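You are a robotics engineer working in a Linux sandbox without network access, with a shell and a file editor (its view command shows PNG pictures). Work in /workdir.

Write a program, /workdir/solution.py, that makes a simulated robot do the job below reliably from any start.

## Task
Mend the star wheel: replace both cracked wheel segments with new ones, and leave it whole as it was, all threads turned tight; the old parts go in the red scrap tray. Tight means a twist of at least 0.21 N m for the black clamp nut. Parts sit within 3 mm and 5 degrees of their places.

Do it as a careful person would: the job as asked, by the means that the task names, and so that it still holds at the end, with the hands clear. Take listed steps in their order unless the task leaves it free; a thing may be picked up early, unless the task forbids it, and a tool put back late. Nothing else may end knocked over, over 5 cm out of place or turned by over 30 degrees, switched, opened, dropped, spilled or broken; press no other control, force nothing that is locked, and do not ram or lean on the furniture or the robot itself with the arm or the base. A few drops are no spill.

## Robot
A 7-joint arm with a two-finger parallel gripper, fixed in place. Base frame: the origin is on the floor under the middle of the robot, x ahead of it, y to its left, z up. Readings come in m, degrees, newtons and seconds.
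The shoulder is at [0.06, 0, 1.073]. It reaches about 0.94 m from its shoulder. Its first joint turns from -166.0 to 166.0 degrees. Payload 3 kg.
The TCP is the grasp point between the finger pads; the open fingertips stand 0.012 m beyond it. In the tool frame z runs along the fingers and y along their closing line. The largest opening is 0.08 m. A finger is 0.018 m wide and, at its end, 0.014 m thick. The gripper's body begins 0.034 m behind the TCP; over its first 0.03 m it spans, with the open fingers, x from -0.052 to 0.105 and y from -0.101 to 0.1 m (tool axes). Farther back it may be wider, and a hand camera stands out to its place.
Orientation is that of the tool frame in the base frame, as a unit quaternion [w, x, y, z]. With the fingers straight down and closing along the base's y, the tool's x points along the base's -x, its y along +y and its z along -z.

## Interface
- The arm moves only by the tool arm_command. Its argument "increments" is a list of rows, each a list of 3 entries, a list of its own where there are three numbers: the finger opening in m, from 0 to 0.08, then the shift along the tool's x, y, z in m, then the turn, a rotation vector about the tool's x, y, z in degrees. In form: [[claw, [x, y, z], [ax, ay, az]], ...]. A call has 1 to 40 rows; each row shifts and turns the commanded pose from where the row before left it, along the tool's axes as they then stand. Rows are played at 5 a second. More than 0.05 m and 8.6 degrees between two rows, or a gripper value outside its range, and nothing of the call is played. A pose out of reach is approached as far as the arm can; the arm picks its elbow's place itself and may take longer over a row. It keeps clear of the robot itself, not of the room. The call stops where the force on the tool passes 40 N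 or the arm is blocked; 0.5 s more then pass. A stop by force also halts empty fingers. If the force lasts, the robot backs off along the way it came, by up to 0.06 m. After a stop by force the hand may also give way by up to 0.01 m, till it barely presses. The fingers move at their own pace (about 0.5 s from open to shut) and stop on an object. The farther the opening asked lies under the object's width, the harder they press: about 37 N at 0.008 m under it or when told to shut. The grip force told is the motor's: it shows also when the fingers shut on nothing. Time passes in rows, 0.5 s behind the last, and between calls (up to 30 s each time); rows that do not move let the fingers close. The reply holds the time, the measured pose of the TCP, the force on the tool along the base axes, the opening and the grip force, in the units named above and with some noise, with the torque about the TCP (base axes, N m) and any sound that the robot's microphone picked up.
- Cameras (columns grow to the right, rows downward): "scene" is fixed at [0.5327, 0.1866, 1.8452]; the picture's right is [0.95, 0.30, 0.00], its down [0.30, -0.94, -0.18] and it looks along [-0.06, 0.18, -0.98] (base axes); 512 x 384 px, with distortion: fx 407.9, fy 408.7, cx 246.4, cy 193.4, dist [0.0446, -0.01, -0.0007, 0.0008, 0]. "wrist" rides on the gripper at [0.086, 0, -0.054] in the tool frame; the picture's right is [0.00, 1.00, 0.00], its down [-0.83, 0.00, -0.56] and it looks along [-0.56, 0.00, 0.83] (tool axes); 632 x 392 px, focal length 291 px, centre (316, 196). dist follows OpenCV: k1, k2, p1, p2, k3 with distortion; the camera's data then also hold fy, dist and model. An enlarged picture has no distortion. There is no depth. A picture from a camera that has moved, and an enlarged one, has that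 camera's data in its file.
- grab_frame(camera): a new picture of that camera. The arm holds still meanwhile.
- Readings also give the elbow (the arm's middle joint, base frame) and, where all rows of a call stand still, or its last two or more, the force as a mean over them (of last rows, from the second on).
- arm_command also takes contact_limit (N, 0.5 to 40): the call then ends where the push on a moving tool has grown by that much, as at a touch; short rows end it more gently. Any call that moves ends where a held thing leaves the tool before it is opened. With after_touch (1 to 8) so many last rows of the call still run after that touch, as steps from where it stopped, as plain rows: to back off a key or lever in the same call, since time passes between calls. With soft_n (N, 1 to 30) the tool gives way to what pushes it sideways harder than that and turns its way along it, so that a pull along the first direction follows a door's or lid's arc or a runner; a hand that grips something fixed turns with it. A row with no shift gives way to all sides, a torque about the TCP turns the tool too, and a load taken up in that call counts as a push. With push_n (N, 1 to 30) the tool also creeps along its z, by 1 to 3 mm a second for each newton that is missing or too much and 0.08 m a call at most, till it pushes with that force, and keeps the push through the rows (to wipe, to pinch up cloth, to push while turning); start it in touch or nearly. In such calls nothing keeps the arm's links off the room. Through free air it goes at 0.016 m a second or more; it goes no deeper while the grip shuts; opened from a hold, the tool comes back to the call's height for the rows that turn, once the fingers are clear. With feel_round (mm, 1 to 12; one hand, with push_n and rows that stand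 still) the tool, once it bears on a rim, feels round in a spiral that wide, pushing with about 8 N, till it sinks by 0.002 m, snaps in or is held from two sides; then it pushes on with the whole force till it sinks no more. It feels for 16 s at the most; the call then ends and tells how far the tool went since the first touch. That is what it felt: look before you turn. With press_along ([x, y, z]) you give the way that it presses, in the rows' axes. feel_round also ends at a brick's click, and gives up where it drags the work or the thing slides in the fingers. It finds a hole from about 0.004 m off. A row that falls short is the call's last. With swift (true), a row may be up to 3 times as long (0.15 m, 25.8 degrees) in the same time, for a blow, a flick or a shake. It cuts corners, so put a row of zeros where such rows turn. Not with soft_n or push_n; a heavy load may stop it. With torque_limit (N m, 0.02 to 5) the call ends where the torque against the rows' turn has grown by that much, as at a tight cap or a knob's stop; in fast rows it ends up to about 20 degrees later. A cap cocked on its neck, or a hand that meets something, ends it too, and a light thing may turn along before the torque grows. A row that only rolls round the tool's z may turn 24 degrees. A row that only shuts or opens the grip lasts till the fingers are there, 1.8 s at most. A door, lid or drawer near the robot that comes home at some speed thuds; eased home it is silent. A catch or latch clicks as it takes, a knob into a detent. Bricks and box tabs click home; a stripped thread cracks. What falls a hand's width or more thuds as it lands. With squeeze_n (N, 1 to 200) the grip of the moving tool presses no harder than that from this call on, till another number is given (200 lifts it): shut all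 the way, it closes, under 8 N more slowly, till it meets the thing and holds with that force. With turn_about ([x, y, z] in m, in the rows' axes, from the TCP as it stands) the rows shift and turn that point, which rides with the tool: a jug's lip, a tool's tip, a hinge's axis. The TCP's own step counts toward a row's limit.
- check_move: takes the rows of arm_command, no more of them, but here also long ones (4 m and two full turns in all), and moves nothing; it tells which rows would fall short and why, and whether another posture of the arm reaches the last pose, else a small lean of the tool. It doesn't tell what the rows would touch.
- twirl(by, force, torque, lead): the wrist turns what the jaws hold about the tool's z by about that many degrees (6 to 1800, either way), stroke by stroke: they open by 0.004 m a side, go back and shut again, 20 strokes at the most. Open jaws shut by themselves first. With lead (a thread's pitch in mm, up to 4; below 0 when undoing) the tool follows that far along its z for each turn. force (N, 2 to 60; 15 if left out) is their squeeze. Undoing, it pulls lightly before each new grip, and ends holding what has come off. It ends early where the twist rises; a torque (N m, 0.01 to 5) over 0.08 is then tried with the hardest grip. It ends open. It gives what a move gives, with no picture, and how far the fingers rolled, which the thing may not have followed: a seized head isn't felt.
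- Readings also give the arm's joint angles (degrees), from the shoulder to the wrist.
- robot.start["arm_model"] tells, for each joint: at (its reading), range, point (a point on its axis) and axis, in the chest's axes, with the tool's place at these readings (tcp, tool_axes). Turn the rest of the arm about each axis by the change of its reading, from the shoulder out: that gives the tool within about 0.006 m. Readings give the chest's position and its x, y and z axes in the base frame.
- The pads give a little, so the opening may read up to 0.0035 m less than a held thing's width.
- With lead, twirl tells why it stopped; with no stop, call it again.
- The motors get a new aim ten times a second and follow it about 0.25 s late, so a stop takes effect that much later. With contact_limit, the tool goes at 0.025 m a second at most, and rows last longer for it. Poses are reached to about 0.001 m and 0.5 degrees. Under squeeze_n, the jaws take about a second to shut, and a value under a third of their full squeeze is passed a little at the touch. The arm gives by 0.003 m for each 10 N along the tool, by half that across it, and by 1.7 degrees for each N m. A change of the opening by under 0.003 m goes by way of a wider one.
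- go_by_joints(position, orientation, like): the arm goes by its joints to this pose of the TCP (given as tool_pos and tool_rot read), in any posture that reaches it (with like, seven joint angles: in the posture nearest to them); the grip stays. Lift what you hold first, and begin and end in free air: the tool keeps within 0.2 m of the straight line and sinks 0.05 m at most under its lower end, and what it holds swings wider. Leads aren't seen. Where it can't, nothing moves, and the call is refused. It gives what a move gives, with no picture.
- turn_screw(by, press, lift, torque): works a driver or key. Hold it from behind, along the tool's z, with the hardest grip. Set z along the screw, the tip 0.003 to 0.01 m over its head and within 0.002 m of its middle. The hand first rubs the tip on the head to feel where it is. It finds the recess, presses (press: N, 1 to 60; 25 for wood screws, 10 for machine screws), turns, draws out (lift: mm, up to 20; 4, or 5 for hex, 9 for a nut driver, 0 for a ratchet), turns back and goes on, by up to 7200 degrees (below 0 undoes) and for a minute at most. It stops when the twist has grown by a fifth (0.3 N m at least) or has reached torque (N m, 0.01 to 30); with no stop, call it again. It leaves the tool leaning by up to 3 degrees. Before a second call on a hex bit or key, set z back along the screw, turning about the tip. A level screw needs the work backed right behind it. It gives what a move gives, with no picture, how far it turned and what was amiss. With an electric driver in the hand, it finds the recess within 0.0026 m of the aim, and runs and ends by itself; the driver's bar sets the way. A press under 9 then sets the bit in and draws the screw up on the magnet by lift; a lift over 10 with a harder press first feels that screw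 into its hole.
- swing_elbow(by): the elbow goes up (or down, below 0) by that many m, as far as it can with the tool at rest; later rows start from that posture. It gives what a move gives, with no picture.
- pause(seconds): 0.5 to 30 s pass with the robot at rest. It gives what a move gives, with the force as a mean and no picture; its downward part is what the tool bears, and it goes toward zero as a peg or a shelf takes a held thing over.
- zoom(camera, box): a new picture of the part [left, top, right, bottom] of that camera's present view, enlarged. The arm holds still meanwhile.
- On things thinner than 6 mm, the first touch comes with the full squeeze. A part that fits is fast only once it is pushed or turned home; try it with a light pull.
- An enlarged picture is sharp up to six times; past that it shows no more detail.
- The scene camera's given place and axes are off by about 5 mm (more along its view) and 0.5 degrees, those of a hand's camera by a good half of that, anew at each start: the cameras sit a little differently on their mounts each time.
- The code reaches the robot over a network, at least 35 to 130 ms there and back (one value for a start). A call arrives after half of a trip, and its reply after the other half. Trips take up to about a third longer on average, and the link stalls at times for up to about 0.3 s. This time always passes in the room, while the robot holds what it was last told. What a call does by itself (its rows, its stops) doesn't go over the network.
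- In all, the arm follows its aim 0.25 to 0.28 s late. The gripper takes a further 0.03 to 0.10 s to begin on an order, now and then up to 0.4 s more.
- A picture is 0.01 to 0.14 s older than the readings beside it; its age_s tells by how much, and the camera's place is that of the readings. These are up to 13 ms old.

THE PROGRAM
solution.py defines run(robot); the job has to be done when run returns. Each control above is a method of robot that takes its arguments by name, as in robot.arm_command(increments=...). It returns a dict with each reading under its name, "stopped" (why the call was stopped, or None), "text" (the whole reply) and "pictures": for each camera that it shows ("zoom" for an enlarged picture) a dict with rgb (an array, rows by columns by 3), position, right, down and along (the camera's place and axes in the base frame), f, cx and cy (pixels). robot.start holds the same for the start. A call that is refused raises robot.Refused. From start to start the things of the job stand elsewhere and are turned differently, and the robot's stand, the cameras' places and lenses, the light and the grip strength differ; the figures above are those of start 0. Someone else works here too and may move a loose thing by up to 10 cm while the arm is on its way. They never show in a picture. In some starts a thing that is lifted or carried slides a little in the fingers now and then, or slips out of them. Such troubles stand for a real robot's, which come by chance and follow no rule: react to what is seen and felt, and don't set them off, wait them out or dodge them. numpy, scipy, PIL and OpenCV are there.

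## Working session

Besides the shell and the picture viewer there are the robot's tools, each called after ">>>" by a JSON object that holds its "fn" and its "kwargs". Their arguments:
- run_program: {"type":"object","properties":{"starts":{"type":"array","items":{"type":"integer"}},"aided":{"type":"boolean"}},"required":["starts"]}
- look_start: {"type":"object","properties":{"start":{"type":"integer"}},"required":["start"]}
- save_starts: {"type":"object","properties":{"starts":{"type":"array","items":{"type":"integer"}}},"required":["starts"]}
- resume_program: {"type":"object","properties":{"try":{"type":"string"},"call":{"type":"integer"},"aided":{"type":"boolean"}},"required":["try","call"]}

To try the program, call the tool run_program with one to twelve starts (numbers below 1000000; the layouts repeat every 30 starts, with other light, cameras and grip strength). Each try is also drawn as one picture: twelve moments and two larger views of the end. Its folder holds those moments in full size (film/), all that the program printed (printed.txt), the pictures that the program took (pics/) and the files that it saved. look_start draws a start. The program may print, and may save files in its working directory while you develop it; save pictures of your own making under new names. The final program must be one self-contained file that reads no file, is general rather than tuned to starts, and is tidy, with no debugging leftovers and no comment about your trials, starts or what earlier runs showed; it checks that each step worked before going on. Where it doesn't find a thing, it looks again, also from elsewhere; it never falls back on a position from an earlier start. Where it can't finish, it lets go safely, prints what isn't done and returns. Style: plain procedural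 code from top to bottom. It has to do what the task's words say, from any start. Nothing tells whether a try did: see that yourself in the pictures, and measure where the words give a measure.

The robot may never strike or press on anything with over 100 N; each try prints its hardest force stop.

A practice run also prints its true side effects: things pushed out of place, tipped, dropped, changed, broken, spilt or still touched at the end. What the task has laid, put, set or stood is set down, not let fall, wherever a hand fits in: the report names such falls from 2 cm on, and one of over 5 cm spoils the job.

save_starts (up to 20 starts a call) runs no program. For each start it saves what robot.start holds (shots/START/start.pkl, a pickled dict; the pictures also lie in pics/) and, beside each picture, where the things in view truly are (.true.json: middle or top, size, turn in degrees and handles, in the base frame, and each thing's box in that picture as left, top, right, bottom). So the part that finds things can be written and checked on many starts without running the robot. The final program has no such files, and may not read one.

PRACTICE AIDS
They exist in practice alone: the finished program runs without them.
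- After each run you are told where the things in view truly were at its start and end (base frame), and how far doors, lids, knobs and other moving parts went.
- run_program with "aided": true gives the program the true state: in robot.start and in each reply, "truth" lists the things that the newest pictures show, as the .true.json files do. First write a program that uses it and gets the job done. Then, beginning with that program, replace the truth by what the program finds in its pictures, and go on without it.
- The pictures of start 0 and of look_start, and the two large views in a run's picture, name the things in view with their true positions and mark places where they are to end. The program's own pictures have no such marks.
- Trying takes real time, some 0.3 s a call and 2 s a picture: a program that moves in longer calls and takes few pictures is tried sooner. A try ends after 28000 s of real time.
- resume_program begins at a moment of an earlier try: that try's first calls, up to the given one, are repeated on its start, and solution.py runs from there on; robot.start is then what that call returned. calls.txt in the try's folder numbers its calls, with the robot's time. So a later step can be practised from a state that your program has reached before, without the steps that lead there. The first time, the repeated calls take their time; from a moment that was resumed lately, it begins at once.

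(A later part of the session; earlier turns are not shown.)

View /workdir/dev/m.png

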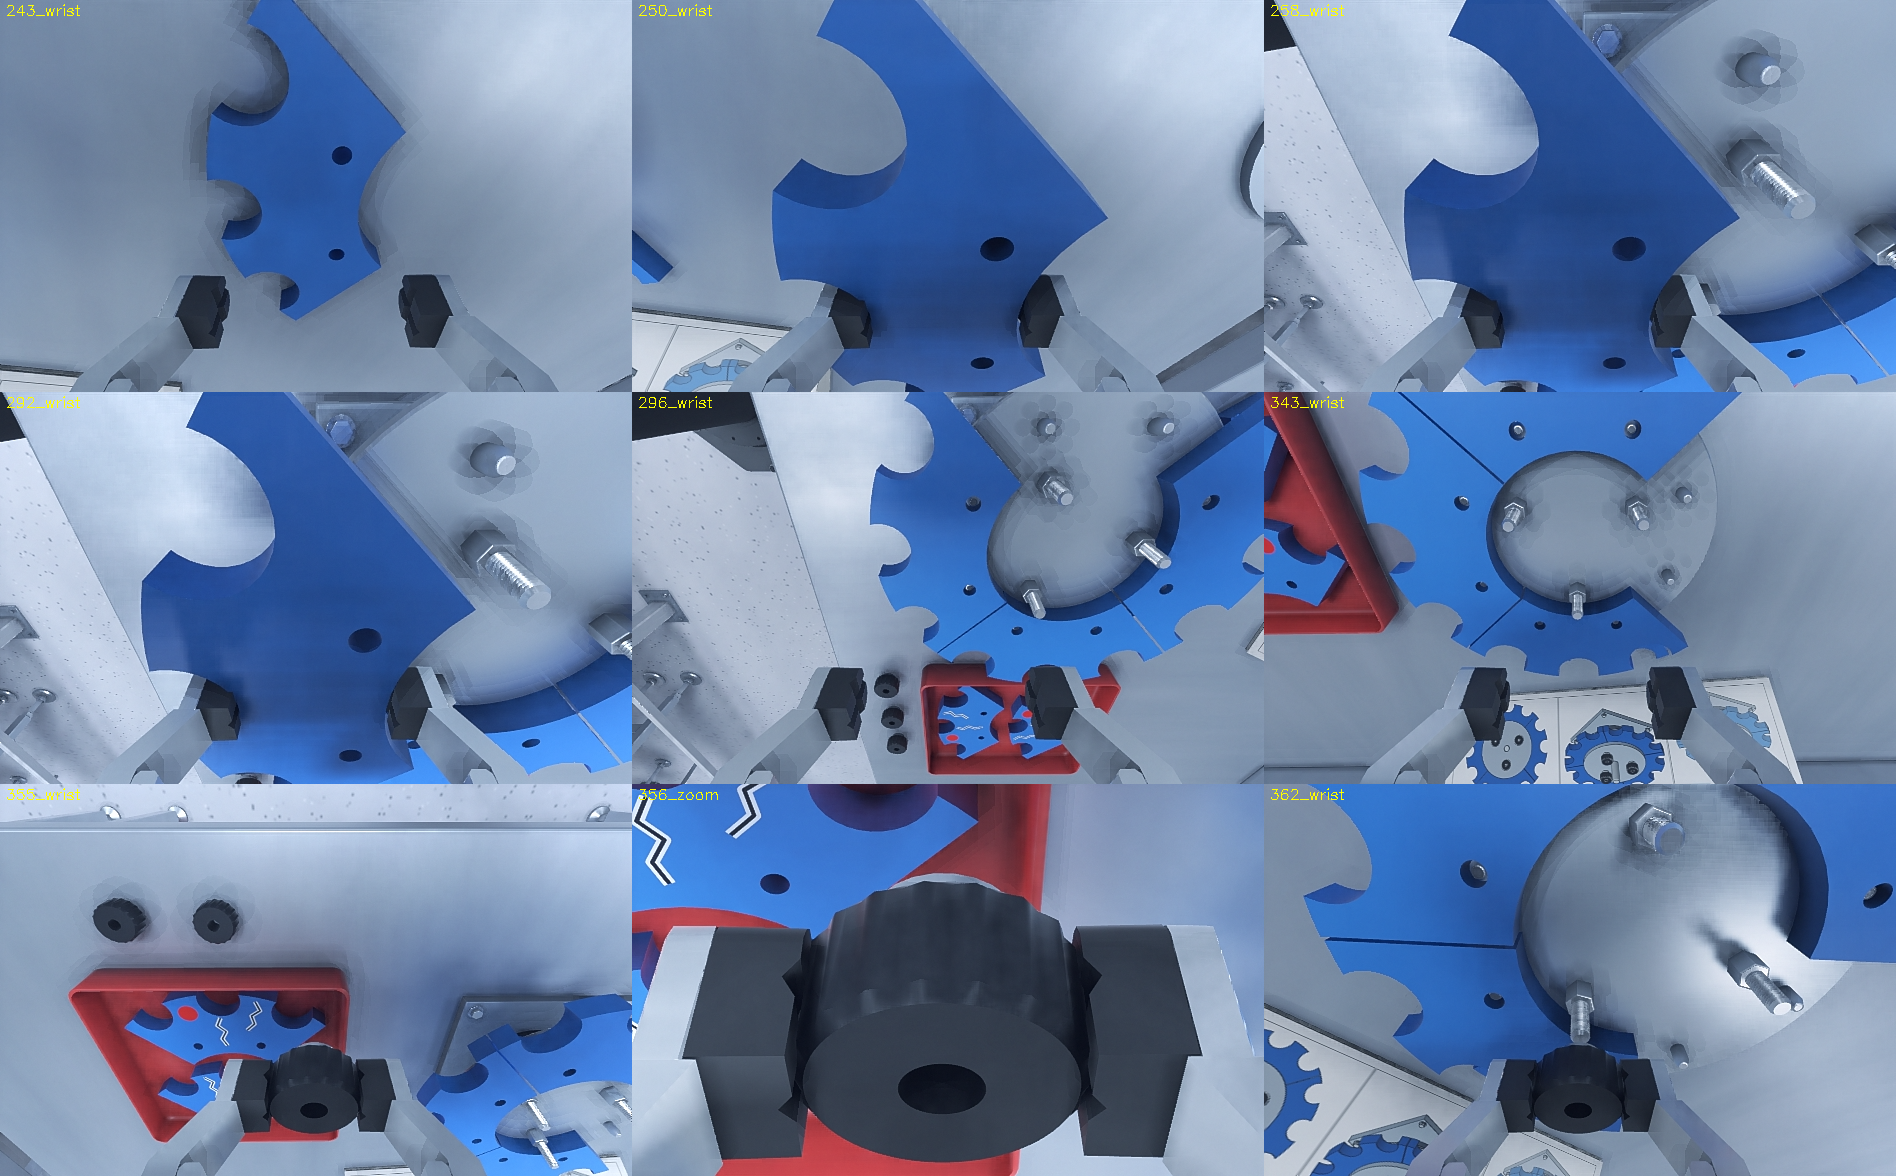

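```bash
cd /workdir; ls; ls dev runs; cat dev/lib1.py
```

```text
dev
pics
runs
shots
solution.py
start0
dev:
geo1.py
geo2.py
geo3.py
hand.py
lay.py
lib0.py
lib1.py
m.png
m.py
mont.py
mont0.png
mont1.png
mont2.png
rect.py

runs:
002_start1
004_start0
005_start0
006_start0
007_start0
008_start0
009_start0
009_start11
009_start2
009_start9
010_start0
010_start11
010_start2
010_start9
011_start11
012_start11
012_start2
012_start9
013_start9
import numpy as np, pickle
from types import SimpleNamespace
from scipy.spatial.transform import Rotation as Rot
np.set_printoptions(precision=4,suppress=True,linewidth=200)
LOG=open('log.txt','w')
SHOULDER=np.array([0.06,0,1.073]); UP=np.array([0,0,1.]); DOWN=np.diag([-1.,1,-1,1])
arm=SimpleNamespace(robot=None,last=None,aim=None,claw=0.08,n=0)
VIEWS=[]
def shift(x=0.,y=0.,z=0.):
    T=np.eye(4); T[:3,3]=x,y,z; return T
def turn(axis,deg):
    T=np.eye(4); T[:3,:3]=Rot.from_euler(axis,deg,degrees=True).as_matrix(); return T
inv=np.linalg.inv
def tool():
    w,x,y,z=arm.last['tool_rot']; T=shift(*arm.last['tool_pos']); T[:3,:3]=Rot.from_quat([x,y,z,w]).as_matrix(); return T
def split(T):
    R=T[:3,:3]@DOWN[:3,:3]; yaw=np.degrees(np.arctan2(R[1,0]-R[0,1],R[0,0]+R[1,1]))
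    lean=Rot.from_matrix(turn('z',-yaw)[:3,:3]@R).as_rotvec()
    az=np.degrees(np.arctan2(T[1,3],T[0,3]-SHOULDER[0]))
    return az+(yaw-az+135)%360-135,lean
def note(tag,r):
    arm.last=r; arm.n+=1; T=tool()
    extra=[l[:150] for l in r['text'].split('\n') if not l.split(':')[0] in ('clock','tool_pos','tool_rot','contact_force','ft_torque','width','grip_force','joint angles','elbow','chest position','chest axes') and not l.startswith('joints allow')]
    print(arm.n,tag,'t',r['clock'],r['tool_pos'],'yaw %.2f'%split(T)[0],T[:2,2].round(3),'F',r['contact_force'],'T',r['ft_torque'],'w',r['width'],'g',r['grip_force'],extra,file=LOG,flush=True)
    return r
def play(steps,tag='',**kw):
    for k in range(0,len(steps),40):
        rows=[]; at=arm.aim
        for claw,T in steps[k:k+40]:
            d=inv(at)@T; at=T
            rows.append([float(claw),d[:3,3].round(7).tolist(),np.degrees(Rot.from_matrix(d[:3,:3]).as_rotvec()).round(5).tolist()])
        r=note(tag+' '+str(at[:3,3]),arm.robot.arm_command(increments=rows,**kw)); arm.claw=claw; arm.aim=at
        if r['stopped'] or 'out of reach' in r['text']:
            arm.aim=tool(); return False
    return True
def line(A,B,claw,step=0.04,astep=8.):
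    ya,la=split(A); yb,lb=split(B)
    n=int(max(1,np.ceil(np.linalg.norm(B[:3,3]-A[:3,3])/step-1e-6),np.ceil(np.hypot(yb-ya,np.degrees(np.linalg.norm(lb-la)))/astep-1e-3)))
    out=[]
    for s in np.arange(1,n+1)/n:
        L=np.eye(4); L[:3,:3]=Rot.from_rotvec(la+s*(lb-la)).as_matrix()
        out.append((claw,shift(*(A[:3,3]+s*(B[:3,3]-A[:3,3])))@turn('z',ya+s*(yb-ya))@L@DOWN))
    return out
def move(T,claw=None,step=0.04,astep=8.,hold=0,**kw):
    claw=arm.claw if claw is None else claw
    return play(line(arm.aim,T,claw,step,astep)+[(claw,T)]*hold,'move',**kw)
def grip(claw,**kw): return play([(claw,arm.aim)],'grip',**kw)
def settle(T,tol=0.0005,atol=0.3,tries=5):
    for _ in range(tries):
        e=T@inv(tool()); d=T[:3,3]-tool()[:3,3]
        if np.linalg.norm(d[:2])<tol and abs(d[2])<0.001 and np.degrees(Rot.from_matrix(e[:3,:3]).magnitude())<atol: break
        arm.aim=tool(); move(T)
    arm.aim=T
def up(T,dz): return shift(z=dz)@T
def at_height(T,z): return up(T,z-T[2,3])
def begin(robot):
    arm.robot=robot; arm.last=robot.start; arm.aim=tool(); arm.claw=0.0 if robot.start['grip_force']>5 else min(0.08,robot.start['width'])
def snap(tag,cam='wrist',box=None):
    r=arm.robot.grab_frame(camera=cam) if box is None else arm.robot.zoom(camera=cam,box=box)
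    arm.n+=1
    VIEWS.append((tag,{**arm.last,**r})); pickle.dump(VIEWS,open('views.pkl','wb')); return r
def truth(r,name):
    return [(t['centre'],t['yaw'],t['tilt']) for t in r['truth'] if name in t['name'] and 'centre' in t]
def wheel_truth(r):
    t=[t for t in r['truth'] if 'tray' in t['name'] and 'top' in t][0]; Y=t['yaw']+90
    C=(turn('z',-Y)@shift(*t['top'])@turn('z',Y)@shift(y=0.3))[:3,3]
    return turn('z',Y)@shift(round((C[0]-.005)/.05)*.05+.0054,round(C[1]/.05)*.05-0.0003,0.818)
def in_range(T):
    az=np.degrees(np.arctan2(T[1,3],T[0,3]-SHOULDER[0])); return split(T)[0]-az
def nut_pose(W,a):
    T=W@turn('z',a)@shift(x=0.044,z=0.026)
    return min((T@turn('z',f)@DOWN for f in (0,180)),key=lambda T:abs(in_range(T)-40))
```

```bash
cd /workdir; cat dev/geo2.py; cat dev/rect.py; cat dev/m.py; diff runs/012_start9/solution.py dev/lib1.py | head -200
```

```text
import pickle,numpy as np,cv2,glob
from scipy.spatial.transform import Rotation as Rot
from scipy.optimize import least_squares
from scipy.ndimage import map_coordinates, gaussian_filter
np.set_printoptions(precision=3,suppress=True,linewidth=200)
def pose(p,yaw=0):
    T=np.eye(4); T[:3,3]=p; T[:3,:3]=Rot.from_euler('z',yaw,degrees=True).as_matrix(); return T
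def twist(x):
    T=np.eye(4); T[:3,3]=x[:3]; T[:3,:3]=Rot.from_rotvec(x[3:6]).as_matrix(); return T
def ap(T,P): return P@T[:3,:3].T+T[:3,3]
def camT(c):
    T=np.eye(4); T[:3,:3]=Rot.from_matrix(np.c_[c['right'],c['down'],c['along']]).as_matrix(); T[:3,3]=c['position']; return T
def pr(c,P): return np.stack([c['cx']+c['f']*P[...,0]/P[...,2],c['cy']+c['f']*P[...,1]/P[...,2]],-1)
def outline(g,wheel):
    RO,RC,RP,RI,GAP=g
    Q=[];N=[]
    for a in np.radians(np.arange(0,360,30) if wheel else (-30,0,30)):
        b=a+np.pi+np.radians(np.arange(-90,91,10)); n=np.c_[np.cos(b),np.sin(b)]
        Q.append(RC*np.array([np.cos(a),np.sin(a)])+RP*n); N.append(-n)
        for sg in (-1,1):
            b=a+sg*np.radians([9.3,10.7,12.2,13.6]); n=np.c_[np.cos(b),np.sin(b)]; Q.append(RO*n);N.append(n)
    if not wheel:
        b=np.radians(np.arange(-42,43,3)); n=np.c_[np.cos(b),np.sin(b)]; Q.append(RI*n);N.append(-n)
        for sg in (-1,1):
            d=np.array([1,sg])/2**.5; n=np.array([-1,sg])/2**.5; r=np.arange(0.063,0.128,0.003)
            Q.append(r[:,None]*d-GAP*n);N.append(np.tile(n,(len(r),1)))
    return np.vstack(Q),np.vstack(N)
def inside(g,wheel,Q):
    RO,RC,RP,RI,GAP=g
    r=np.hypot(Q[...,0],Q[...,1]);a=np.arctan2(Q[...,1],Q[...,0]); b=(a+np.pi/12)%(np.pi/6)-np.pi/12
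    ok=(r<RO)&(r>RI)&(np.hypot(r*np.cos(b)-RC,r*np.sin(b))>RP)
    return ok if wheel else ok&(np.abs(a)<np.pi/4)
def solve(items,x0,build,sig,spans=(10,6,4,3,3),dbg=None):
    x=x0.copy()
    for span in spans:
        obs=[]
        for k,(c,wheel) in enumerate(items):
            T,g=build(x,k); Q,N=outline(g,wheel); eye=np.linalg.inv(T)[:3,3]
            facing=((eye[:2]-Q)*N).sum(1)>0; z=np.where(facing,-0.016,0.)
            P=np.c_[Q,z]; Po=np.c_[Q+0.0015*N,z]; ok=np.ones(len(Q),bool)
            for h in (0,-0.005,-0.011,-0.016):
                ok&=~inside(g,wheel,(Po+(eye-Po)*((h-z)/(eye[2]-z))[:,None])[:,:2])
            p=pr(c,ap(T,P)); t=pr(c,ap(T,P+0.001*np.c_[-N[:,1],N[:,0],0*z]))-p
            n=np.c_[t[:,1],-t[:,0]]; n/=np.linalg.norm(n,axis=1)[:,None]; n*=np.sign(((pr(c,ap(T,Po))-p)*n).sum(1))[:,None]
            s=np.arange(-span-1,span+1.01,0.5); S=p[:,None]+s[:,None]*n[:,None]
            f=c['rgb'].astype(float); ch=gaussian_filter(f[...,2]-f[...,0],0.7)
            v=map_coordinates(ch,[S[...,1]+OFF,S[...,0]+OFF],order=1,cval=np.nan)
            d=v[:,:-4]-v[:,4:]; ok&=np.isfinite(d).all(1); d=np.nan_to_num(d); i=d.argmax(1); ok&=(i>0)&(i<d.shape[1]-1)&(d.max(1)>15); i=np.clip(i,1,d.shape[1]-2)
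            r=np.arange(len(i)); a,b,e=d[r,i-1],d[r,i],d[r,i+1]
            off=s[i+2]+0.25*(a-e)/np.minimum(a-2*b+e,-1e-6)
            obs.append((ok,z[ok],(p+off[:,None]*n)[ok],n[ok]))
        def res(x):
            out=[]
            for k,((c,wheel),(ok,z,m,n)) in enumerate(zip(items,obs)):
                T,g=build(x,k); Q,_=outline(g,wheel)
                out.append(((pr(c,ap(T,np.c_[Q[ok],z]))-m)*n).sum(1)+x[-1]*1000)
            return np.r_[np.concatenate(out),0.3*(x-x0)/sig]
        so=least_squares(res,x,loss='cauchy',f_scale=max(0.4,span/6),x_scale=0.001); x=so.x
    r=so.fun; k=0; st=[]
    for o in obs: st.append((len(o[1]),round(float(np.median(np.abs(r[k:k+len(o[1])]))),2))); k+=len(o[1])
    return x,st
OFF=-0.5
if __name__=='__main__':
  for OFF in (-0.5,0):
    for s in (0,2,9,11):
        V=pickle.load(open(f'runs/010_start{s}/views.pkl','rb'))
        pl=[t for t in V[0][1]['truth'] if 'plate' in t['name']][0]; Y=pl['yaw']+90
        C=ap(pose([0,0,0],-Y),np.array(pl['centre'])); C=ap(pose([0,0,0],Y),np.array([round((C[0]-.005)/.05)*.05+.005,round(C[1]/.05)*.05,0.818]))
        items=[(v['pictures']['wrist'],True) for t,v in V if t=='wheel']
        sp=[t for t in V[0][1]['truth'] if 'blue' in t['name'] and t['centre'][2]<0.8]
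        Ts=[pose(C,Y)]*len(items); idx=[0]*len(items)
        for j,(t,v) in enumerate([x for x in V if x[0]=='spare']):
            if s!=11: continue
            c=np.array(sp[j]['centre']); a=sp[j]['yaw']+90
            Ts.append(pose(c+[0,0,0.008],a)@pose([-0.085,0,0])); items.append((v['pictures']['wrist'],False)); idx.append(j+1)
        def build(x,k):
            j=idx[k]; o=x[12+3*j:15+3*j]
            return np.linalg.inv(camT(items[k][0])@twist(x[:6]))@Ts[k]@twist(np.array([o[0],o[1],x[6],0,0,o[2]])),x[7:12]
        x0=np.r_[np.zeros(7),0.13,0.125,0.018,0.06,0.0004,np.zeros(9),0]
        sig=np.r_[[0.003]*3,[0.005]*3,0.003,[0.003]*5,[0.005,0.005,0.03]*3,0.001]
        x,st=solve(items,x0,build,sig)
        print(s,'cam mm',x[:3]*1000,'deg',np.degrees(x[3:6]),'dz %.2f'%(x[6]*1000),'geo',x[7:12]*1000,'wheel',x[12:14]*1000,'%.2f'%np.degrees(x[14]),'bias %.2f'%(x[-1]*1000),st)
import pickle, numpy as np, cv2, json
def project(cam,P):
    d=P-np.array(cam['position']); z=d@np.array(cam['along']); x=d@np.array(cam['right'])/z; y=d@np.array(cam['down'])/z
    if 'dist' in cam:
        k1,k2,p1,p2,k3=cam['dist']; r2=x*x+y*y; g=1+k1*r2+k2*r2**2+k3*r2**3
        x,y=x*g+2*p1*x*y+p2*(r2+2*x*x),y*g+p1*(r2+2*y*y)+2*p2*x*y
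    return np.stack([cam['cx']+cam['f']*x,cam['cy']+cam.get('fy',cam['f'])*y],-1)
if __name__=='__main__':
  ims=[]
  for s in range(30):
    t=json.load(open(f'shots/{s}/pics/000_scene.true.json'))['things']
    pl=[x for x in t if 'plate' in x['name']][0]
    C=np.array(pl['centre'][:2]); a=np.radians(pl['yaw']+90)
    u=np.array([np.cos(a),np.sin(a)]); v=np.array([-u[1],u[0]])
    cam=pickle.load(open(f'shots/{s}/start.pkl','rb'))['pictures']['scene']
    U,V=np.meshgrid(np.arange(0.5,-0.35,-0.004),np.arange(0.8,-0.7,-0.004),indexing='ij')
    P=np.concatenate([C+U[...,None]*u+V[...,None]*v,np.full(U.shape+(1,),0.74)],-1)
    px=project(cam,P).astype(np.float32)
    im=cv2.remap(cam['rgb'],px[...,0],px[...,1],1)
    for uu in (-0.2,0,0.2): im[int(round((0.5-uu)/0.004)),::3]=(255,255,0)
    for vv in (-0.4,0,0.6): im[::3,int(round((0.8-vv)/0.004))]=(255,255,0)
    cv2.putText(im,str(s),(5,25),0,1,(255,255,0),2); ims.append(im)
  cv2.imwrite('dev/m.png',np.vstack([np.hstack(ims[k:k+5]) for k in range(0,30,5)])[...,::-1])
import sys,cv2,numpy as np
fs=sys.argv[2:]; ims=[cv2.imread(f) for f in fs]
H=max(i.shape[0] for i in ims);W=max(i.shape[1] for i in ims)
ims=[cv2.copyMakeBorder(i,0,H-i.shape[0],0,W-i.shape[1],0) for i in ims]
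for i,f in zip(ims,fs): cv2.putText(i,f.split('/')[-1][:-4],(5,15),0,0.5,(0,255,255),1)
c=int(sys.argv[1])
while len(ims)%c: ims.append(np.zeros_like(ims[0]))
cv2.imwrite('/workdir/dev/m.png',np.vstack([np.hstack(ims[k:k+c]) for k in range(0,len(ims),c)]))
57c57
<     arm.robot=robot; arm.last=robot.start; arm.aim=tool(); arm.claw=0.0 if robot.start['grip_force']>5 else robot.start['width']
---
>     arm.robot=robot; arm.last=robot.start; arm.aim=tool(); arm.claw=0.0 if robot.start['grip_force']>5 else min(0.08,robot.start['width'])
73,145d72
< def run(robot):
<     begin(robot)
<     W=wheel_truth(robot.start); print(W[:3,3])
<     print(robot.check_move(increments=[[0.08,[-0.3,0,0],[0,0,0]],[0.08,[-0.3,0,0],[0,0,0]]]))
<     print(robot.check_move(increments=[[0.08,[-0.03,0,0],[0,0,0]]]))
<     move(W@shift(z=0.23)@DOWN)
<     for yaw in (0,90,180):
<         move(W@turn('z',yaw)@shift(x=-0.02,z=0.115)@DOWN,hold=1); snap('wheel')
<     for k,a in enumerate((120,240,0)):
<         G=nut_pose(W,a)
<         move(up(G,0.06)@turn('z',48),claw=0.04)
<         move(up(G,0.012)@turn('z',48)); settle(up(G,0.012)@turn('z',48))
<         assert move(G@turn('z',48),step=0.006,contact_limit=6)
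<         for i in range(40):
<             A=G@turn('z',48); G=up(G,0.00125*96/360); B=G@turn('z',-48)
<             st=[]
<             if i: st=[(0.0,up(arm.aim,-0.004)),(0.04,up(arm.aim,-0.004))]+line(up(arm.aim,-0.004),A,0.04,astep=24)+[(0.04,A)]
<             st+=[(0.0,A)]+line(A,up(B,0.004),0.0,astep=24)
<             assert play(st,'undo')
<             if tool()[2,3]-G[2,3]>0.0025 and arm.last['contact_force'][2]>-3: break
<         print('off after',i+1)
<         assert move(up(arm.aim,0.06),step=0.01,contact_limit=8)
<         snap('nut_held')
<         P=W@shift(-0.16,-0.22-0.07*k,-0.078)@DOWN
<         assert move(at_height(P,0.91))
<         snap('nut_held')
<         assert move(up(P,0.028))
<         move(up(P,0.01),step=0.002,contact_limit=3)
<         grip(0.05)
<         assert move(at_height(P,0.80)); snap('nut_parked')
<         assert move(at_height(P,0.93)); snap('nut_parked')
<     G=W@shift(z=0.045)@DOWN
<     assert move(up(G,0.05),claw=0.04); snap('plate_on')
<     settle(up(G,0.05))
<     assert move(G,step=0.01,contact_limit=5)
<     grip(0.0); snap('plate_gripped')
<     assert move(up(G,0.06),step=0.01,contact_limit=15); snap('plate_held')
<     sp=[np.array(c[:2]) for c,_,_ in truth(robot.start,'blue') if c[2]<0.8]
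<     best=None
<     for u in np.arange(-0.12,0.15,0.02):
<         for v in np.arange(0.25,0.55,0.02):
<             P=W@shift(u,v,-0.078)@DOWN
<             if np.linalg.norm(P[:2,3]-SHOULDER[:2])<0.76:
<                 d=min(np.linalg.norm(P[:2,3]-c) for c in sp)
<                 if best is None or d>best[0]: best=(d,P)
<     print(best[0]); P=best[1]
<     assert move(at_height(P,0.92)); snap('plate_held')
<     assert move(up(P,0.055))
<     move(up(P,0.035),step=0.002,contact_limit=4)
<     grip(0.05)
<     assert move(at_height(P,0.83)); snap('plate_parked')
<     assert move(at_height(P,0.93)); snap('plate_parked')
<     assert move(W@shift(x=-0.02,z=0.115)@DOWN,claw=0.08); snap('open')
<     T=W@shift(-0.3,0,-0.078)@turn('z',0)
<     for k,a in enumerate((180,90)):
<         G=min((W@turn('z',a)@shift(x=0.082,z=-0.001)@turn('z',f)@DOWN for f in (90,-90)),key=lambda T:abs(in_range(T)-40))
<         assert move(up(G,0.06),claw=0.058); snap('over_cracked')
<         move(up(G,0.025)); settle(up(G,0.025))
<         ok=move(G,step=0.005,contact_limit=5); snap('at_cracked')
<         if not ok: print('blocked'); move(up(G,0.08)); continue
<         grip(0.0)
<         assert move(up(G,0.05),step=0.005,contact_limit=15); snap('seg_held')
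<         assert move(up(G,0.1))
<         P=W@shift(0.052*(2*k-1),-0.30,-0.074)@turn('z',180)@turn('z',90 if k==0 else -90)@DOWN
<         P=min((P,P@turn('z',180)),key=lambda T:abs(in_range(T)-40))
<         assert move(at_height(P,0.92)); snap('seg_held')
<         move(up(P,0.06))
<         move(up(P,0.005),step=0.003,contact_limit=4)
<         grip(0.06)
<         assert move(at_height(P,0.93)); snap('tray')
<     for yaw in (0,90,180):
<         move(W@turn('z',yaw)@shift(x=-0.02,z=0.10)@DOWN,claw=0.08,hold=1); snap('carrier')
<     snap('scene','scene')
```

```bash
cd /workdir; ls runs/012_start9 runs/012_start9/pics runs/013_start9/pics; cat runs/013_start9/solution.py | sed -n 73,200p; cat runs/013_start9/log.txt | cut -c1-220 | tail -60
```

```text
runs/012_start9:
calls.txt
film
film.png
log.txt
pics
printed.txt
solution.py
views.pkl

runs/012_start9/pics:
000_scene.json
000_scene.png
000_wrist.json
000_wrist.png
005_wrist.json
005_wrist.png
008_wrist.json
008_wrist.png
010_wrist.json
010_wrist.png
057_wrist.json
057_wrist.png
059_wrist.json
059_wrist.png
065_wrist.json
065_wrist.png
067_wrist.json
067_wrist.png
110_wrist.json
110_wrist.png
112_wrist.json
112_wrist.png
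118_wrist.json
118_wrist.png
120_wrist.json
120_wrist.png
159_wrist.json
159_wrist.png
161_wrist.json
161_wrist.png
166_wrist.json
166_wrist.png
168_wrist.json
168_wrist.png
170_wrist.json
170_wrist.png
179_wrist.json
179_wrist.png
181_wrist.json
181_wrist.png
183_wrist.json
183_wrist.png
189_wrist.json
189_wrist.png
191_wrist.json
191_wrist.png
193_wrist.json
193_wrist.png
195_wrist.json
195_wrist.png
202_wrist.json
202_wrist.png
205_wrist.json
205_wrist.png
209_wrist.json
209_wrist.png
214_wrist.json
214_wrist.png
216_wrist.json
216_wrist.png
220_wrist.json
220_wrist.png
223_wrist.json
223_wrist.png
227_wrist.json
227_wrist.png
232_wrist.json
232_wrist.png
234_wrist.json
234_wrist.png
236_wrist.json
236_wrist.png
239_wrist.json
239_wrist.png
240_scene.json
240_scene.png

runs/013_start9/pics:
241_wrist.json
241_wrist.png
243_wrist.json
243_wrist.png
250_wrist.json
250_wrist.png
258_wrist.json
258_wrist.png
292_wrist.json
292_wrist.png
296_wrist.json
296_wrist.png
307_wrist.json
307_wrist.png
339_wrist.json
339_wrist.png
343_wrist.json
343_wrist.png
355_wrist.json
355_wrist.png
356_zoom.json
356_zoom.png
362_wrist.json
362_wrist.png
394_wrist.json
394_wrist.png
def F(): return np.round(arm.last.get('mean force',arm.last['contact_force']),1)
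def run(robot):
    begin(robot)
    W=shift(0.499,0.3572,0.818)@turn('z',45)
    best=lambda T: min((T,T@turn('z',180)),key=lambda T:abs(in_range(T)-40))
    # spare
    Sg=shift(0.285,0.556,0.756)@turn('z',-116+90)@shift(x=-0.085)
    G=best(Sg@shift(x=0.082,z=-0.001)@turn('z',90)@DOWN)
    move(at_height(G,0.93),claw=0.062); snap('spare')
    move(up(G,0.06)); snap('spare')
    move(up(G,0.025)); settle(up(G,0.025)); move(G,step=0.005,contact_limit=5); grip(0)
    move(at_height(G,0.86)); snap('new_held')
    rel=inv(Sg)@G
    T=W@turn('z',180)@rel
    move(at_height(T,0.86))
    for off in ((0,0),(1.5,0),(0,1.5),(-2.5,0),(0,-2.5),(0,0)):
        A=T@shift(off[0]/1000,off[1]/1000)
        move(up(A,0.024)); settle(up(A,0.024)); e=(inv(T)@tool())[:2,3]*1000
        if off==(0,0): snap('over_slot')
        ok=move(up(A,-0.002),step=0.002,contact_limit=8)
        print('seg',off,e.round(1),ok,'dz %.1f'%((tool()[2,3]-T[2,3])*1000),(inv(T)@tool())[:2,3].round(4),F())
    grip(0.058); move(up(T,0.11)); r=snap('placed'); print(truth(r,'blue'))
    P=shift(0.0256,0.663,0.785)@turn('z',45)@DOWN
    move(at_height(P,0.93),claw=0.04); move(up(P,0.03)); settle(up(P,0.03)); move(P,step=0.006,contact_limit=5); grip(0)
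    move(at_height(P,0.90)); T=W@shift(z=0.045)@DOWN
    move(at_height(T,0.90))
    for off in ((0,0),(1,0),(0,1),(-2,0),(0,-2),(0,0)):
        A=T@shift(off[0]/1000,off[1]/1000)
        move(up(A,0.024)); settle(up(A,0.024)); e=(inv(T)@tool())[:2,3]*1000
        if off==(0,0): r=snap('plate_over'); print(truth(r,'plate'))
        ok=move(up(A,-0.003),step=0.002,contact_limit=8)
        print('plate',off,e.round(1),ok,'dz %.1f'%((tool()[2,3]-T[2,3])*1000),(inv(T)@tool())[:2,3].round(4),F())
    grip(0.05); move(up(T,0.07)); r=snap('plate_placed'); print(truth(r,'plate'))
    N=shift(0.542,0.089,0.758)@turn('z',45)@DOWN
    move(at_height(N,0.93)); move(up(N,0.03)); settle(up(N,0.03)); move(N,step=0.006,contact_limit=5); grip(0)
    move(at_height(N,0.90)); snap('nut_held'); snap('nut_held','wrist',[216,230,416,354])
    T=nut_pose(W,0)@turn('z',-48)
    move(at_height(T,0.90))
    for off in ((0,0),(1,0),(0,1),(-2,0),(0,-2),(3,0),(0,0)):
        A=T@shift(off[0]/1000,off[1]/1000)
        move(up(A,0.018)); settle(up(A,0.018)); e=(inv(T)@tool())[:2,3]*1000
        if off==(0,0): r=snap('nut_over'); print(truth(r,'nut'))
        ok=move(up(A,0.002),step=0.002,contact_limit=5)
        print('nut',off,e.round(1),ok,'dz %.1f'%((tool()[2,3]-T[2,3])*1000),(inv(T)@tool())[:2,3].round(4),F())
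    print(arm.n)
85 move [0.5004 0.3558 0.887 ] t 522.1 [0.4999, 0.3556, 0.887] yaw 45.03 [-0.007 -0.005] F [-0.3, -0.7, 0.1] T [-0.04, -0.05, -0.01] w 0.0 g 33.6 []
86 move [0.5004 0.3558 0.887 ] t 522.9 [0.5016, 0.3557, 0.8862] yaw 45.03 [0.002 0.005] F [-0.6, 0.0, 0.7] T [0.01, -0.01, -0.01] w 0.0 g 33.6 []
87 move [0.5004 0.3558 0.887 ] t 523.7 [0.4996, 0.3557, 0.8871] yaw 45.03 [ 0.003 -0.003] F [0.0, -0.6, 0.8] T [0.01, -0.01, 0.0] w 0.0 g 32.8 []
88 move [0.5004 0.3558 0.887 ] t 524.5 [0.5006, 0.3557, 0.8871] yaw 45.13 [ 0.003 -0.003] F [-0.3, -0.1, 0.1] T [0.0, 0.01, 0.03] w 0.0 g 33.6 []
89 move [0.5004 0.3558 0.86  ] t 527.9 [0.5007, 0.3561, 0.8609] yaw 45.03 [0.001 0.003] F [0.4, 0.5, 0.3] T [-0.01, -0.02, -0.02] w 0.0 g 33.4 []
90 move [0.499  0.3572 0.887 ] t 528.6 [0.4991, 0.3574, 0.8879] yaw 45.03 [0.002 0.005] F [0.8, 0.3, -0.8] T [0.04, -0.01, 0.0] w 0.0 g 33.7 []
91 move [0.499  0.3572 0.887 ] t 529.4 [0.4995, 0.3563, 0.8865] yaw 45.03 [-0.007 -0.005] F [-0.4, 0.4, -0.5] T [-0.03, -0.04, 0.02] w 0.0 g 33.1 []
92 move [0.499  0.3572 0.887 ] t 530.2 [0.4986, 0.3587, 0.8868] yaw 45.03 [0.    0.004] F [-0.5, -0.3, -0.5] T [0.0, 0.03, 0.03] w 0.0 g 33.3 []
93 move [0.499  0.3572 0.887 ] t 531.0 [0.4988, 0.3566, 0.8878] yaw 45.03 [-0.    -0.004] F [-0.4, 0.1, 0.2] T [-0.01, 0.01, 0.05] w 0.0 g 33.0 []
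94 move [0.499  0.3572 0.887 ] t 531.8 [0.5, 0.3568, 0.887] yaw 45.13 [ 0.002 -0.004] F [0.1, -0.3, 0.9] T [-0.03, -0.01, 0.0] w 0.0 g 33.1 []
95 move [0.499  0.3572 0.887 ] t 532.7 [0.4986, 0.3579, 0.8866] yaw 44.56 [0.001 0.003] F [0.0, 0.5, -0.4] T [0.0, -0.01, -0.03] w 0.0 g 33.3 []
97 move [0.499  0.3572 0.86  ] t 536.2 [0.4983, 0.3573, 0.8603] yaw 44.56 [0.001 0.003] F [0.9, -0.3, -0.2] T [0.01, 0.0, 0.04] w 0.0 g 33.5 []
98 grip [0.499  0.3572 0.86  ] t 537.1 [0.4983, 0.3573, 0.8602] yaw 44.56 [0.001 0.003] F [-0.4, 0.3, -0.8] T [-0.02, 0.01, -0.02] w 0.0501 g 0.0 ['mean force: [0.09, 0.1, -0.03]']
99 move [0.499  0.3572 0.933 ] t 538.1 [0.4975, 0.3573, 0.9344] yaw 44.56 [0.002 0.005] F [-1.1, 0.0, -0.6] T [0.01, 0.04, -0.02] w 0.0501 g 0.0 []
101 move [0.542 0.089 0.93 ] t 540.2 [0.5384, 0.0881, 0.9283] yaw 44.67 [-0.001  0.008] F [-0.3, -0.8, -0.3] T [0.01, 0.0, -0.02] w 0.0501 g 0.0 []
102 move [0.542 0.089 0.788] t 542.3 [0.5408, 0.0904, 0.7878] yaw 44.67 [0.    0.004] F [0.2, 0.2, -0.8] T [0.02, 0.01, -0.01] w 0.0501 g 0.2 []
103 move [0.542 0.089 0.788] t 543.1 [0.542, 0.0884, 0.7877] yaw 45.03 [0.    0.004] F [-0.8, -0.9, -0.1] T [-0.03, -0.03, -0.03] w 0.0501 g 0.0 []
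104 move [0.542 0.089 0.788] t 543.9 [0.542, 0.089, 0.7892] yaw 45.03 [ 0.002 -0.006] F [0.0, 0.5, 0.3] T [0.01, -0.03, 0.02] w 0.0501 g 0.1 []
105 move [0.542 0.089 0.788] t 544.7 [0.5418, 0.0889, 0.7864] yaw 45.03 [0.    0.004] F [0.4, -0.1, -0.2] T [0.0, 0.04, -0.02] w 0.0501 g 0.0 []
106 move [0.542 0.089 0.788] t 545.5 [0.5428, 0.0891, 0.7889] yaw 45.03 [ 0.002 -0.004] F [0.1, -0.2, 0.9] T [-0.02, 0.02, -0.01] w 0.0501 g 0.0 []
107 move [0.542 0.089 0.788] t 546.3 [0.5412, 0.0891, 0.7875] yaw 45.03 [-0.    -0.004] F [-0.3, -0.8, 1.1] T [-0.03, 0.01, -0.02] w 0.0501 g 0.0 []
108 move [0.542 0.089 0.758] t 548.0 [0.5414, 0.0888, 0.7575] yaw 45.03 [-0.002  0.004] F [0.6, -0.1, -0.3] T [0.05, -0.01, -0.03] w 0.0501 g 0.0 []
109 grip [0.542 0.089 0.758] t 549.5 [0.5414, 0.0887, 0.7574] yaw 45.03 [-0.002  0.004] F [-0.6, -0.6, -0.2] T [-0.02, 0.0, -0.03] w 0.0287 g 43.1 ['mean force: [0.0, 0.13, 0.05]']
110 move [0.542 0.089 0.9  ] t 551.1 [0.54, 0.0894, 0.8992] yaw 45.03 [-0.002  0.004] F [0.0, -0.2, -0.2] T [-0.01, -0.04, -0.03] w 0.0287 g 42.9 []
113 move [0.5301 0.3883 0.9   ] t 553.4 [0.5298, 0.389, 0.9005] yaw 92.92 [-0.002  0.004] F [-0.4, -0.7, 0.1] T [-0.01, 0.02, 0.02] w 0.0287 g 43.3 []
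114 move [0.5301 0.3883 0.862 ] t 554.2 [0.5301, 0.3874, 0.8635] yaw 92.75 [-0.002  0.004] F [0.0, 0.1, 0.4] T [0.02, -0.03, 0.01] w 0.0287 g 43.3 []
115 move [0.5301 0.3883 0.862 ] t 555.0 [0.5299, 0.3883, 0.8609] yaw 93.32 [-0.001 -0.004] F [0.7, 0.7, -1.1] T [-0.05, 0.01, 0.05] w 0.0287 g 42.8 []
116 move [0.5301 0.3883 0.862 ] t 555.8 [0.5297, 0.3885, 0.8618] yaw 92.75 [-0.003  0.003] F [1.1, -0.1, -0.3] T [0.02, 0.0, 0.01] w 0.0287 g 42.7 []
117 move [0.5301 0.3883 0.862 ] t 556.5 [0.5303, 0.3887, 0.8618] yaw 93.08 [ 0.003 -0.003] F [-0.9, 0.2, -0.3] T [0.0, 0.0, 0.01] w 0.0287 g 42.8 []
119 move [0.5301 0.3883 0.846 ] t 558.6 [0.5295, 0.388, 0.8508] yaw 93.08 [ 0.001 -0.001] F [-0.5, -0.3, 0.0] T [-0.01, 0.0, 0.04] w 0.0287 g 43.0 ["stopped in row 7: the force on the tool changed by as much as was asked
120 move [0.5302 0.3873 0.862 ] t 559.4 [0.5314, 0.3888, 0.8648] yaw 93.08 [0.007 0.002] F [-0.6, -0.5, 1.9] T [0.0, -0.01, -0.02] w 0.0287 g 42.1 []
121 move [0.5302 0.3873 0.862 ] t 560.2 [0.5301, 0.387, 0.8591] yaw 93.00 [-0.006 -0.   ] F [0.5, 0.4, 0.2] T [0.0, -0.01, -0.01] w 0.0287 g 42.6 []
122 move [0.5302 0.3873 0.862 ] t 561.0 [0.5297, 0.3872, 0.862] yaw 93.08 [0.003 0.   ] F [-0.1, -0.9, -0.3] T [0.04, -0.01, 0.01] w 0.0287 g 43.0 []
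123 move [0.5302 0.3873 0.846 ] t 563.0 [0.5296, 0.3876, 0.8512] yaw 93.00 [0.003 0.   ] F [0.6, 0.0, -0.7] T [-0.02, 0.05, -0.04] w 0.0287 g 41.8 ["stopped in row 7: the force on the tool changed by as much as was asked
124 move [0.5291 0.3883 0.862 ] t 564.6 [0.5294, 0.3891, 0.8613] yaw 93.00 [ 0.    -0.003] F [-0.5, 1.4, -0.2] T [0.01, 0.01, 0.01] w 0.0287 g 41.9 []
125 move [0.5291 0.3883 0.862 ] t 566.1 [0.5296, 0.3869, 0.8631] yaw 93.00 [ 0.    -0.003] F [1.1, 0.9, -0.5] T [-0.02, 0.01, -0.01] w 0.0287 g 41.8 []
126 move [0.5291 0.3883 0.862 ] t 566.9 [0.5284, 0.3891, 0.862] yaw 93.00 [ 0.    -0.003] F [-0.1, -0.1, -0.1] T [0.02, -0.04, 0.04] w 0.0287 g 41.6 []
127 move [0.5291 0.3883 0.862 ] t 567.7 [0.5294, 0.3873, 0.8616] yaw 92.92 [-0.002  0.007] F [0.6, -1.1, -1.1] T [-0.01, 0.0, -0.03] w 0.0287 g 41.7 []
128 move [0.5291 0.3883 0.862 ] t 568.5 [0.5294, 0.3889, 0.8618] yaw 93.00 [ 0.    -0.003] F [-0.5, -0.8, 0.5] T [0.01, 0.03, 0.01] w 0.0287 g 41.4 []
129 move [0.5291 0.3883 0.862 ] t 569.2 [0.5293, 0.3887, 0.8617] yaw 93.00 [ 0.    -0.003] F [-0.7, -0.6, 0.0] T [0.02, 0.03, 0.0] w 0.0287 g 41.3 []
130 move [0.5291 0.3883 0.846 ] t 571.3 [0.5295, 0.3878, 0.8517] yaw 92.92 [ 0. -0.] F [-0.2, 0.4, 1.1] T [0.02, -0.02, -0.02] w 0.0286 g 40.6 ["stopped in row 7: the force on the tool changed by as much as was asked; th
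131 move [0.53   0.3903 0.862 ] t 572.2 [0.5294, 0.3902, 0.8618] yaw 93.00 [ 0.    -0.003] F [0.4, -0.6, -1.1] T [-0.03, 0.03, 0.02] w 0.0286 g 41.3 []
132 move [0.53   0.3903 0.862 ] t 573.0 [0.5304, 0.3903, 0.862] yaw 93.00 [-0.     0.008] F [0.0, -0.1, 0.0] T [-0.01, -0.01, 0.0] w 0.0286 g 41.4 []
133 move [0.53   0.3903 0.862 ] t 573.8 [0.5294, 0.3904, 0.862] yaw 93.00 [ 0. -0.] F [-0.9, 0.2, -0.2] T [-0.03, 0.06, 0.02] w 0.0286 g 41.9 []
134 move [0.53   0.3903 0.862 ] t 574.5 [0.5306, 0.3905, 0.8629] yaw 93.00 [ 0. -0.] F [-0.3, 0.5, -0.6] T [0.0, 0.0, -0.01] w 0.0286 g 41.4 []
135 move [0.53   0.3903 0.862 ] t 575.3 [0.5294, 0.3904, 0.8618] yaw 93.00 [ 0. -0.] F [0.5, 0.3, -0.7] T [-0.02, 0.02, 0.0] w 0.0286 g 41.2 []
136 move [0.53   0.3903 0.862 ] t 576.1 [0.5306, 0.3904, 0.8616] yaw 93.00 [ 0. -0.] F [0.2, -0.7, 0.0] T [0.0, -0.01, 0.03] w 0.0286 g 41.7 []
137 move [0.53   0.3903 0.846 ] t 578.0 [0.5304, 0.3906, 0.8529] yaw 93.00 [ 0. -0.] F [0.1, 0.4, -0.4] T [-0.01, -0.01, 0.0] w 0.0286 g 41.6 ["stopped in row 6: the force on the tool changed by as much as was asked; the
138 move [0.5321 0.3884 0.862 ] t 578.7 [0.5321, 0.3882, 0.8621] yaw 93.00 [ 0. -0.] F [0.0, -0.9, -0.5] T [-0.03, -0.01, 0.01] w 0.0286 g 41.5 []
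139 move [0.5321 0.3884 0.846 ] t 580.7 [0.5316, 0.3883, 0.8529] yaw 93.00 [ 0. -0.] F [-0.5, -0.1, 0.0] T [-0.03, 0.01, 0.0] w 0.0286 g 41.8 ["stopped in row 7: the force on the tool changed by as much as was asked; the
140 move [0.5303 0.3853 0.862 ] t 581.5 [0.5318, 0.3859, 0.864] yaw 93.00 [0.004 0.002] F [0.6, -1.0, 2.2] T [0.04, 0.02, -0.01] w 0.0284 g 41.1 []
141 move [0.5303 0.3853 0.862 ] t 582.3 [0.5291, 0.385, 0.8595] yaw 93.00 [-0.008 -0.003] F [0.0, -0.6, -1.0] T [-0.02, 0.02, 0.02] w 0.0284 g 41.1 []
142 move [0.5303 0.3853 0.862 ] t 583.0 [0.5303, 0.3845, 0.8625] yaw 93.00 [ 0.    -0.003] F [-0.4, 0.5, 0.0] T [-0.01, 0.0, -0.05] w 0.0284 g 41.4 []
143 move [0.5303 0.3853 0.862 ] t 583.8 [0.5301, 0.3854, 0.8628] yaw 93.00 [ 0.    -0.003] F [-0.2, 0.6, -0.4] T [0.03, -0.02, -0.02] w 0.0284 g 40.8 []
144 move [0.5303 0.3853 0.846 ] t 585.6 [0.5297, 0.3854, 0.8539] yaw 93.00 [ 0.    -0.003] F [-0.8, -0.2, 0.2] T [0.02, -0.02, -0.02] w 0.0284 g 40.8 ["stopped in row 6: the force on the tool changed by as much as was as
145 move [0.5301 0.3883 0.862 ] t 586.4 [0.531, 0.3894, 0.862] yaw 93.00 [ 0.    -0.003] F [0.1, 0.2, -0.5] T [0.01, -0.01, 0.0] w 0.0284 g 41.7 []
146 move [0.5301 0.3883 0.862 ] t 587.1 [0.5293, 0.3869, 0.8622] yaw 93.00 [-0.002  0.007] F [0.0, 0.0, -0.3] T [-0.04, 0.04, 0.03] w 0.0284 g 41.6 []
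147 move [0.5301 0.3883 0.862 ] t 587.9 [0.5305, 0.3888, 0.8621] yaw 93.00 [ 0.    -0.003] F [-1.0, -0.5, -1.0] T [-0.02, -0.04, -0.02] w 0.0284 g 40.7 []
148 move [0.5301 0.3883 0.862 ] t 588.7 [0.5305, 0.3886, 0.8621] yaw 93.00 [ 0.    -0.003] F [0.1, -0.6, -0.9] T [-0.01, -0.01, -0.01] w 0.0284 g 41.1 []
150 move [0.5301 0.3883 0.846 ] t 590.5 [0.5297, 0.388, 0.8526] yaw 92.92 [ 0.001 -0.001] F [-1.2, -0.5, 0.0] T [0.04, 0.0, -0.08] w 0.0284 g 41.1 ["stopped in row 6: the force on the tool changed by as much as was asked
```

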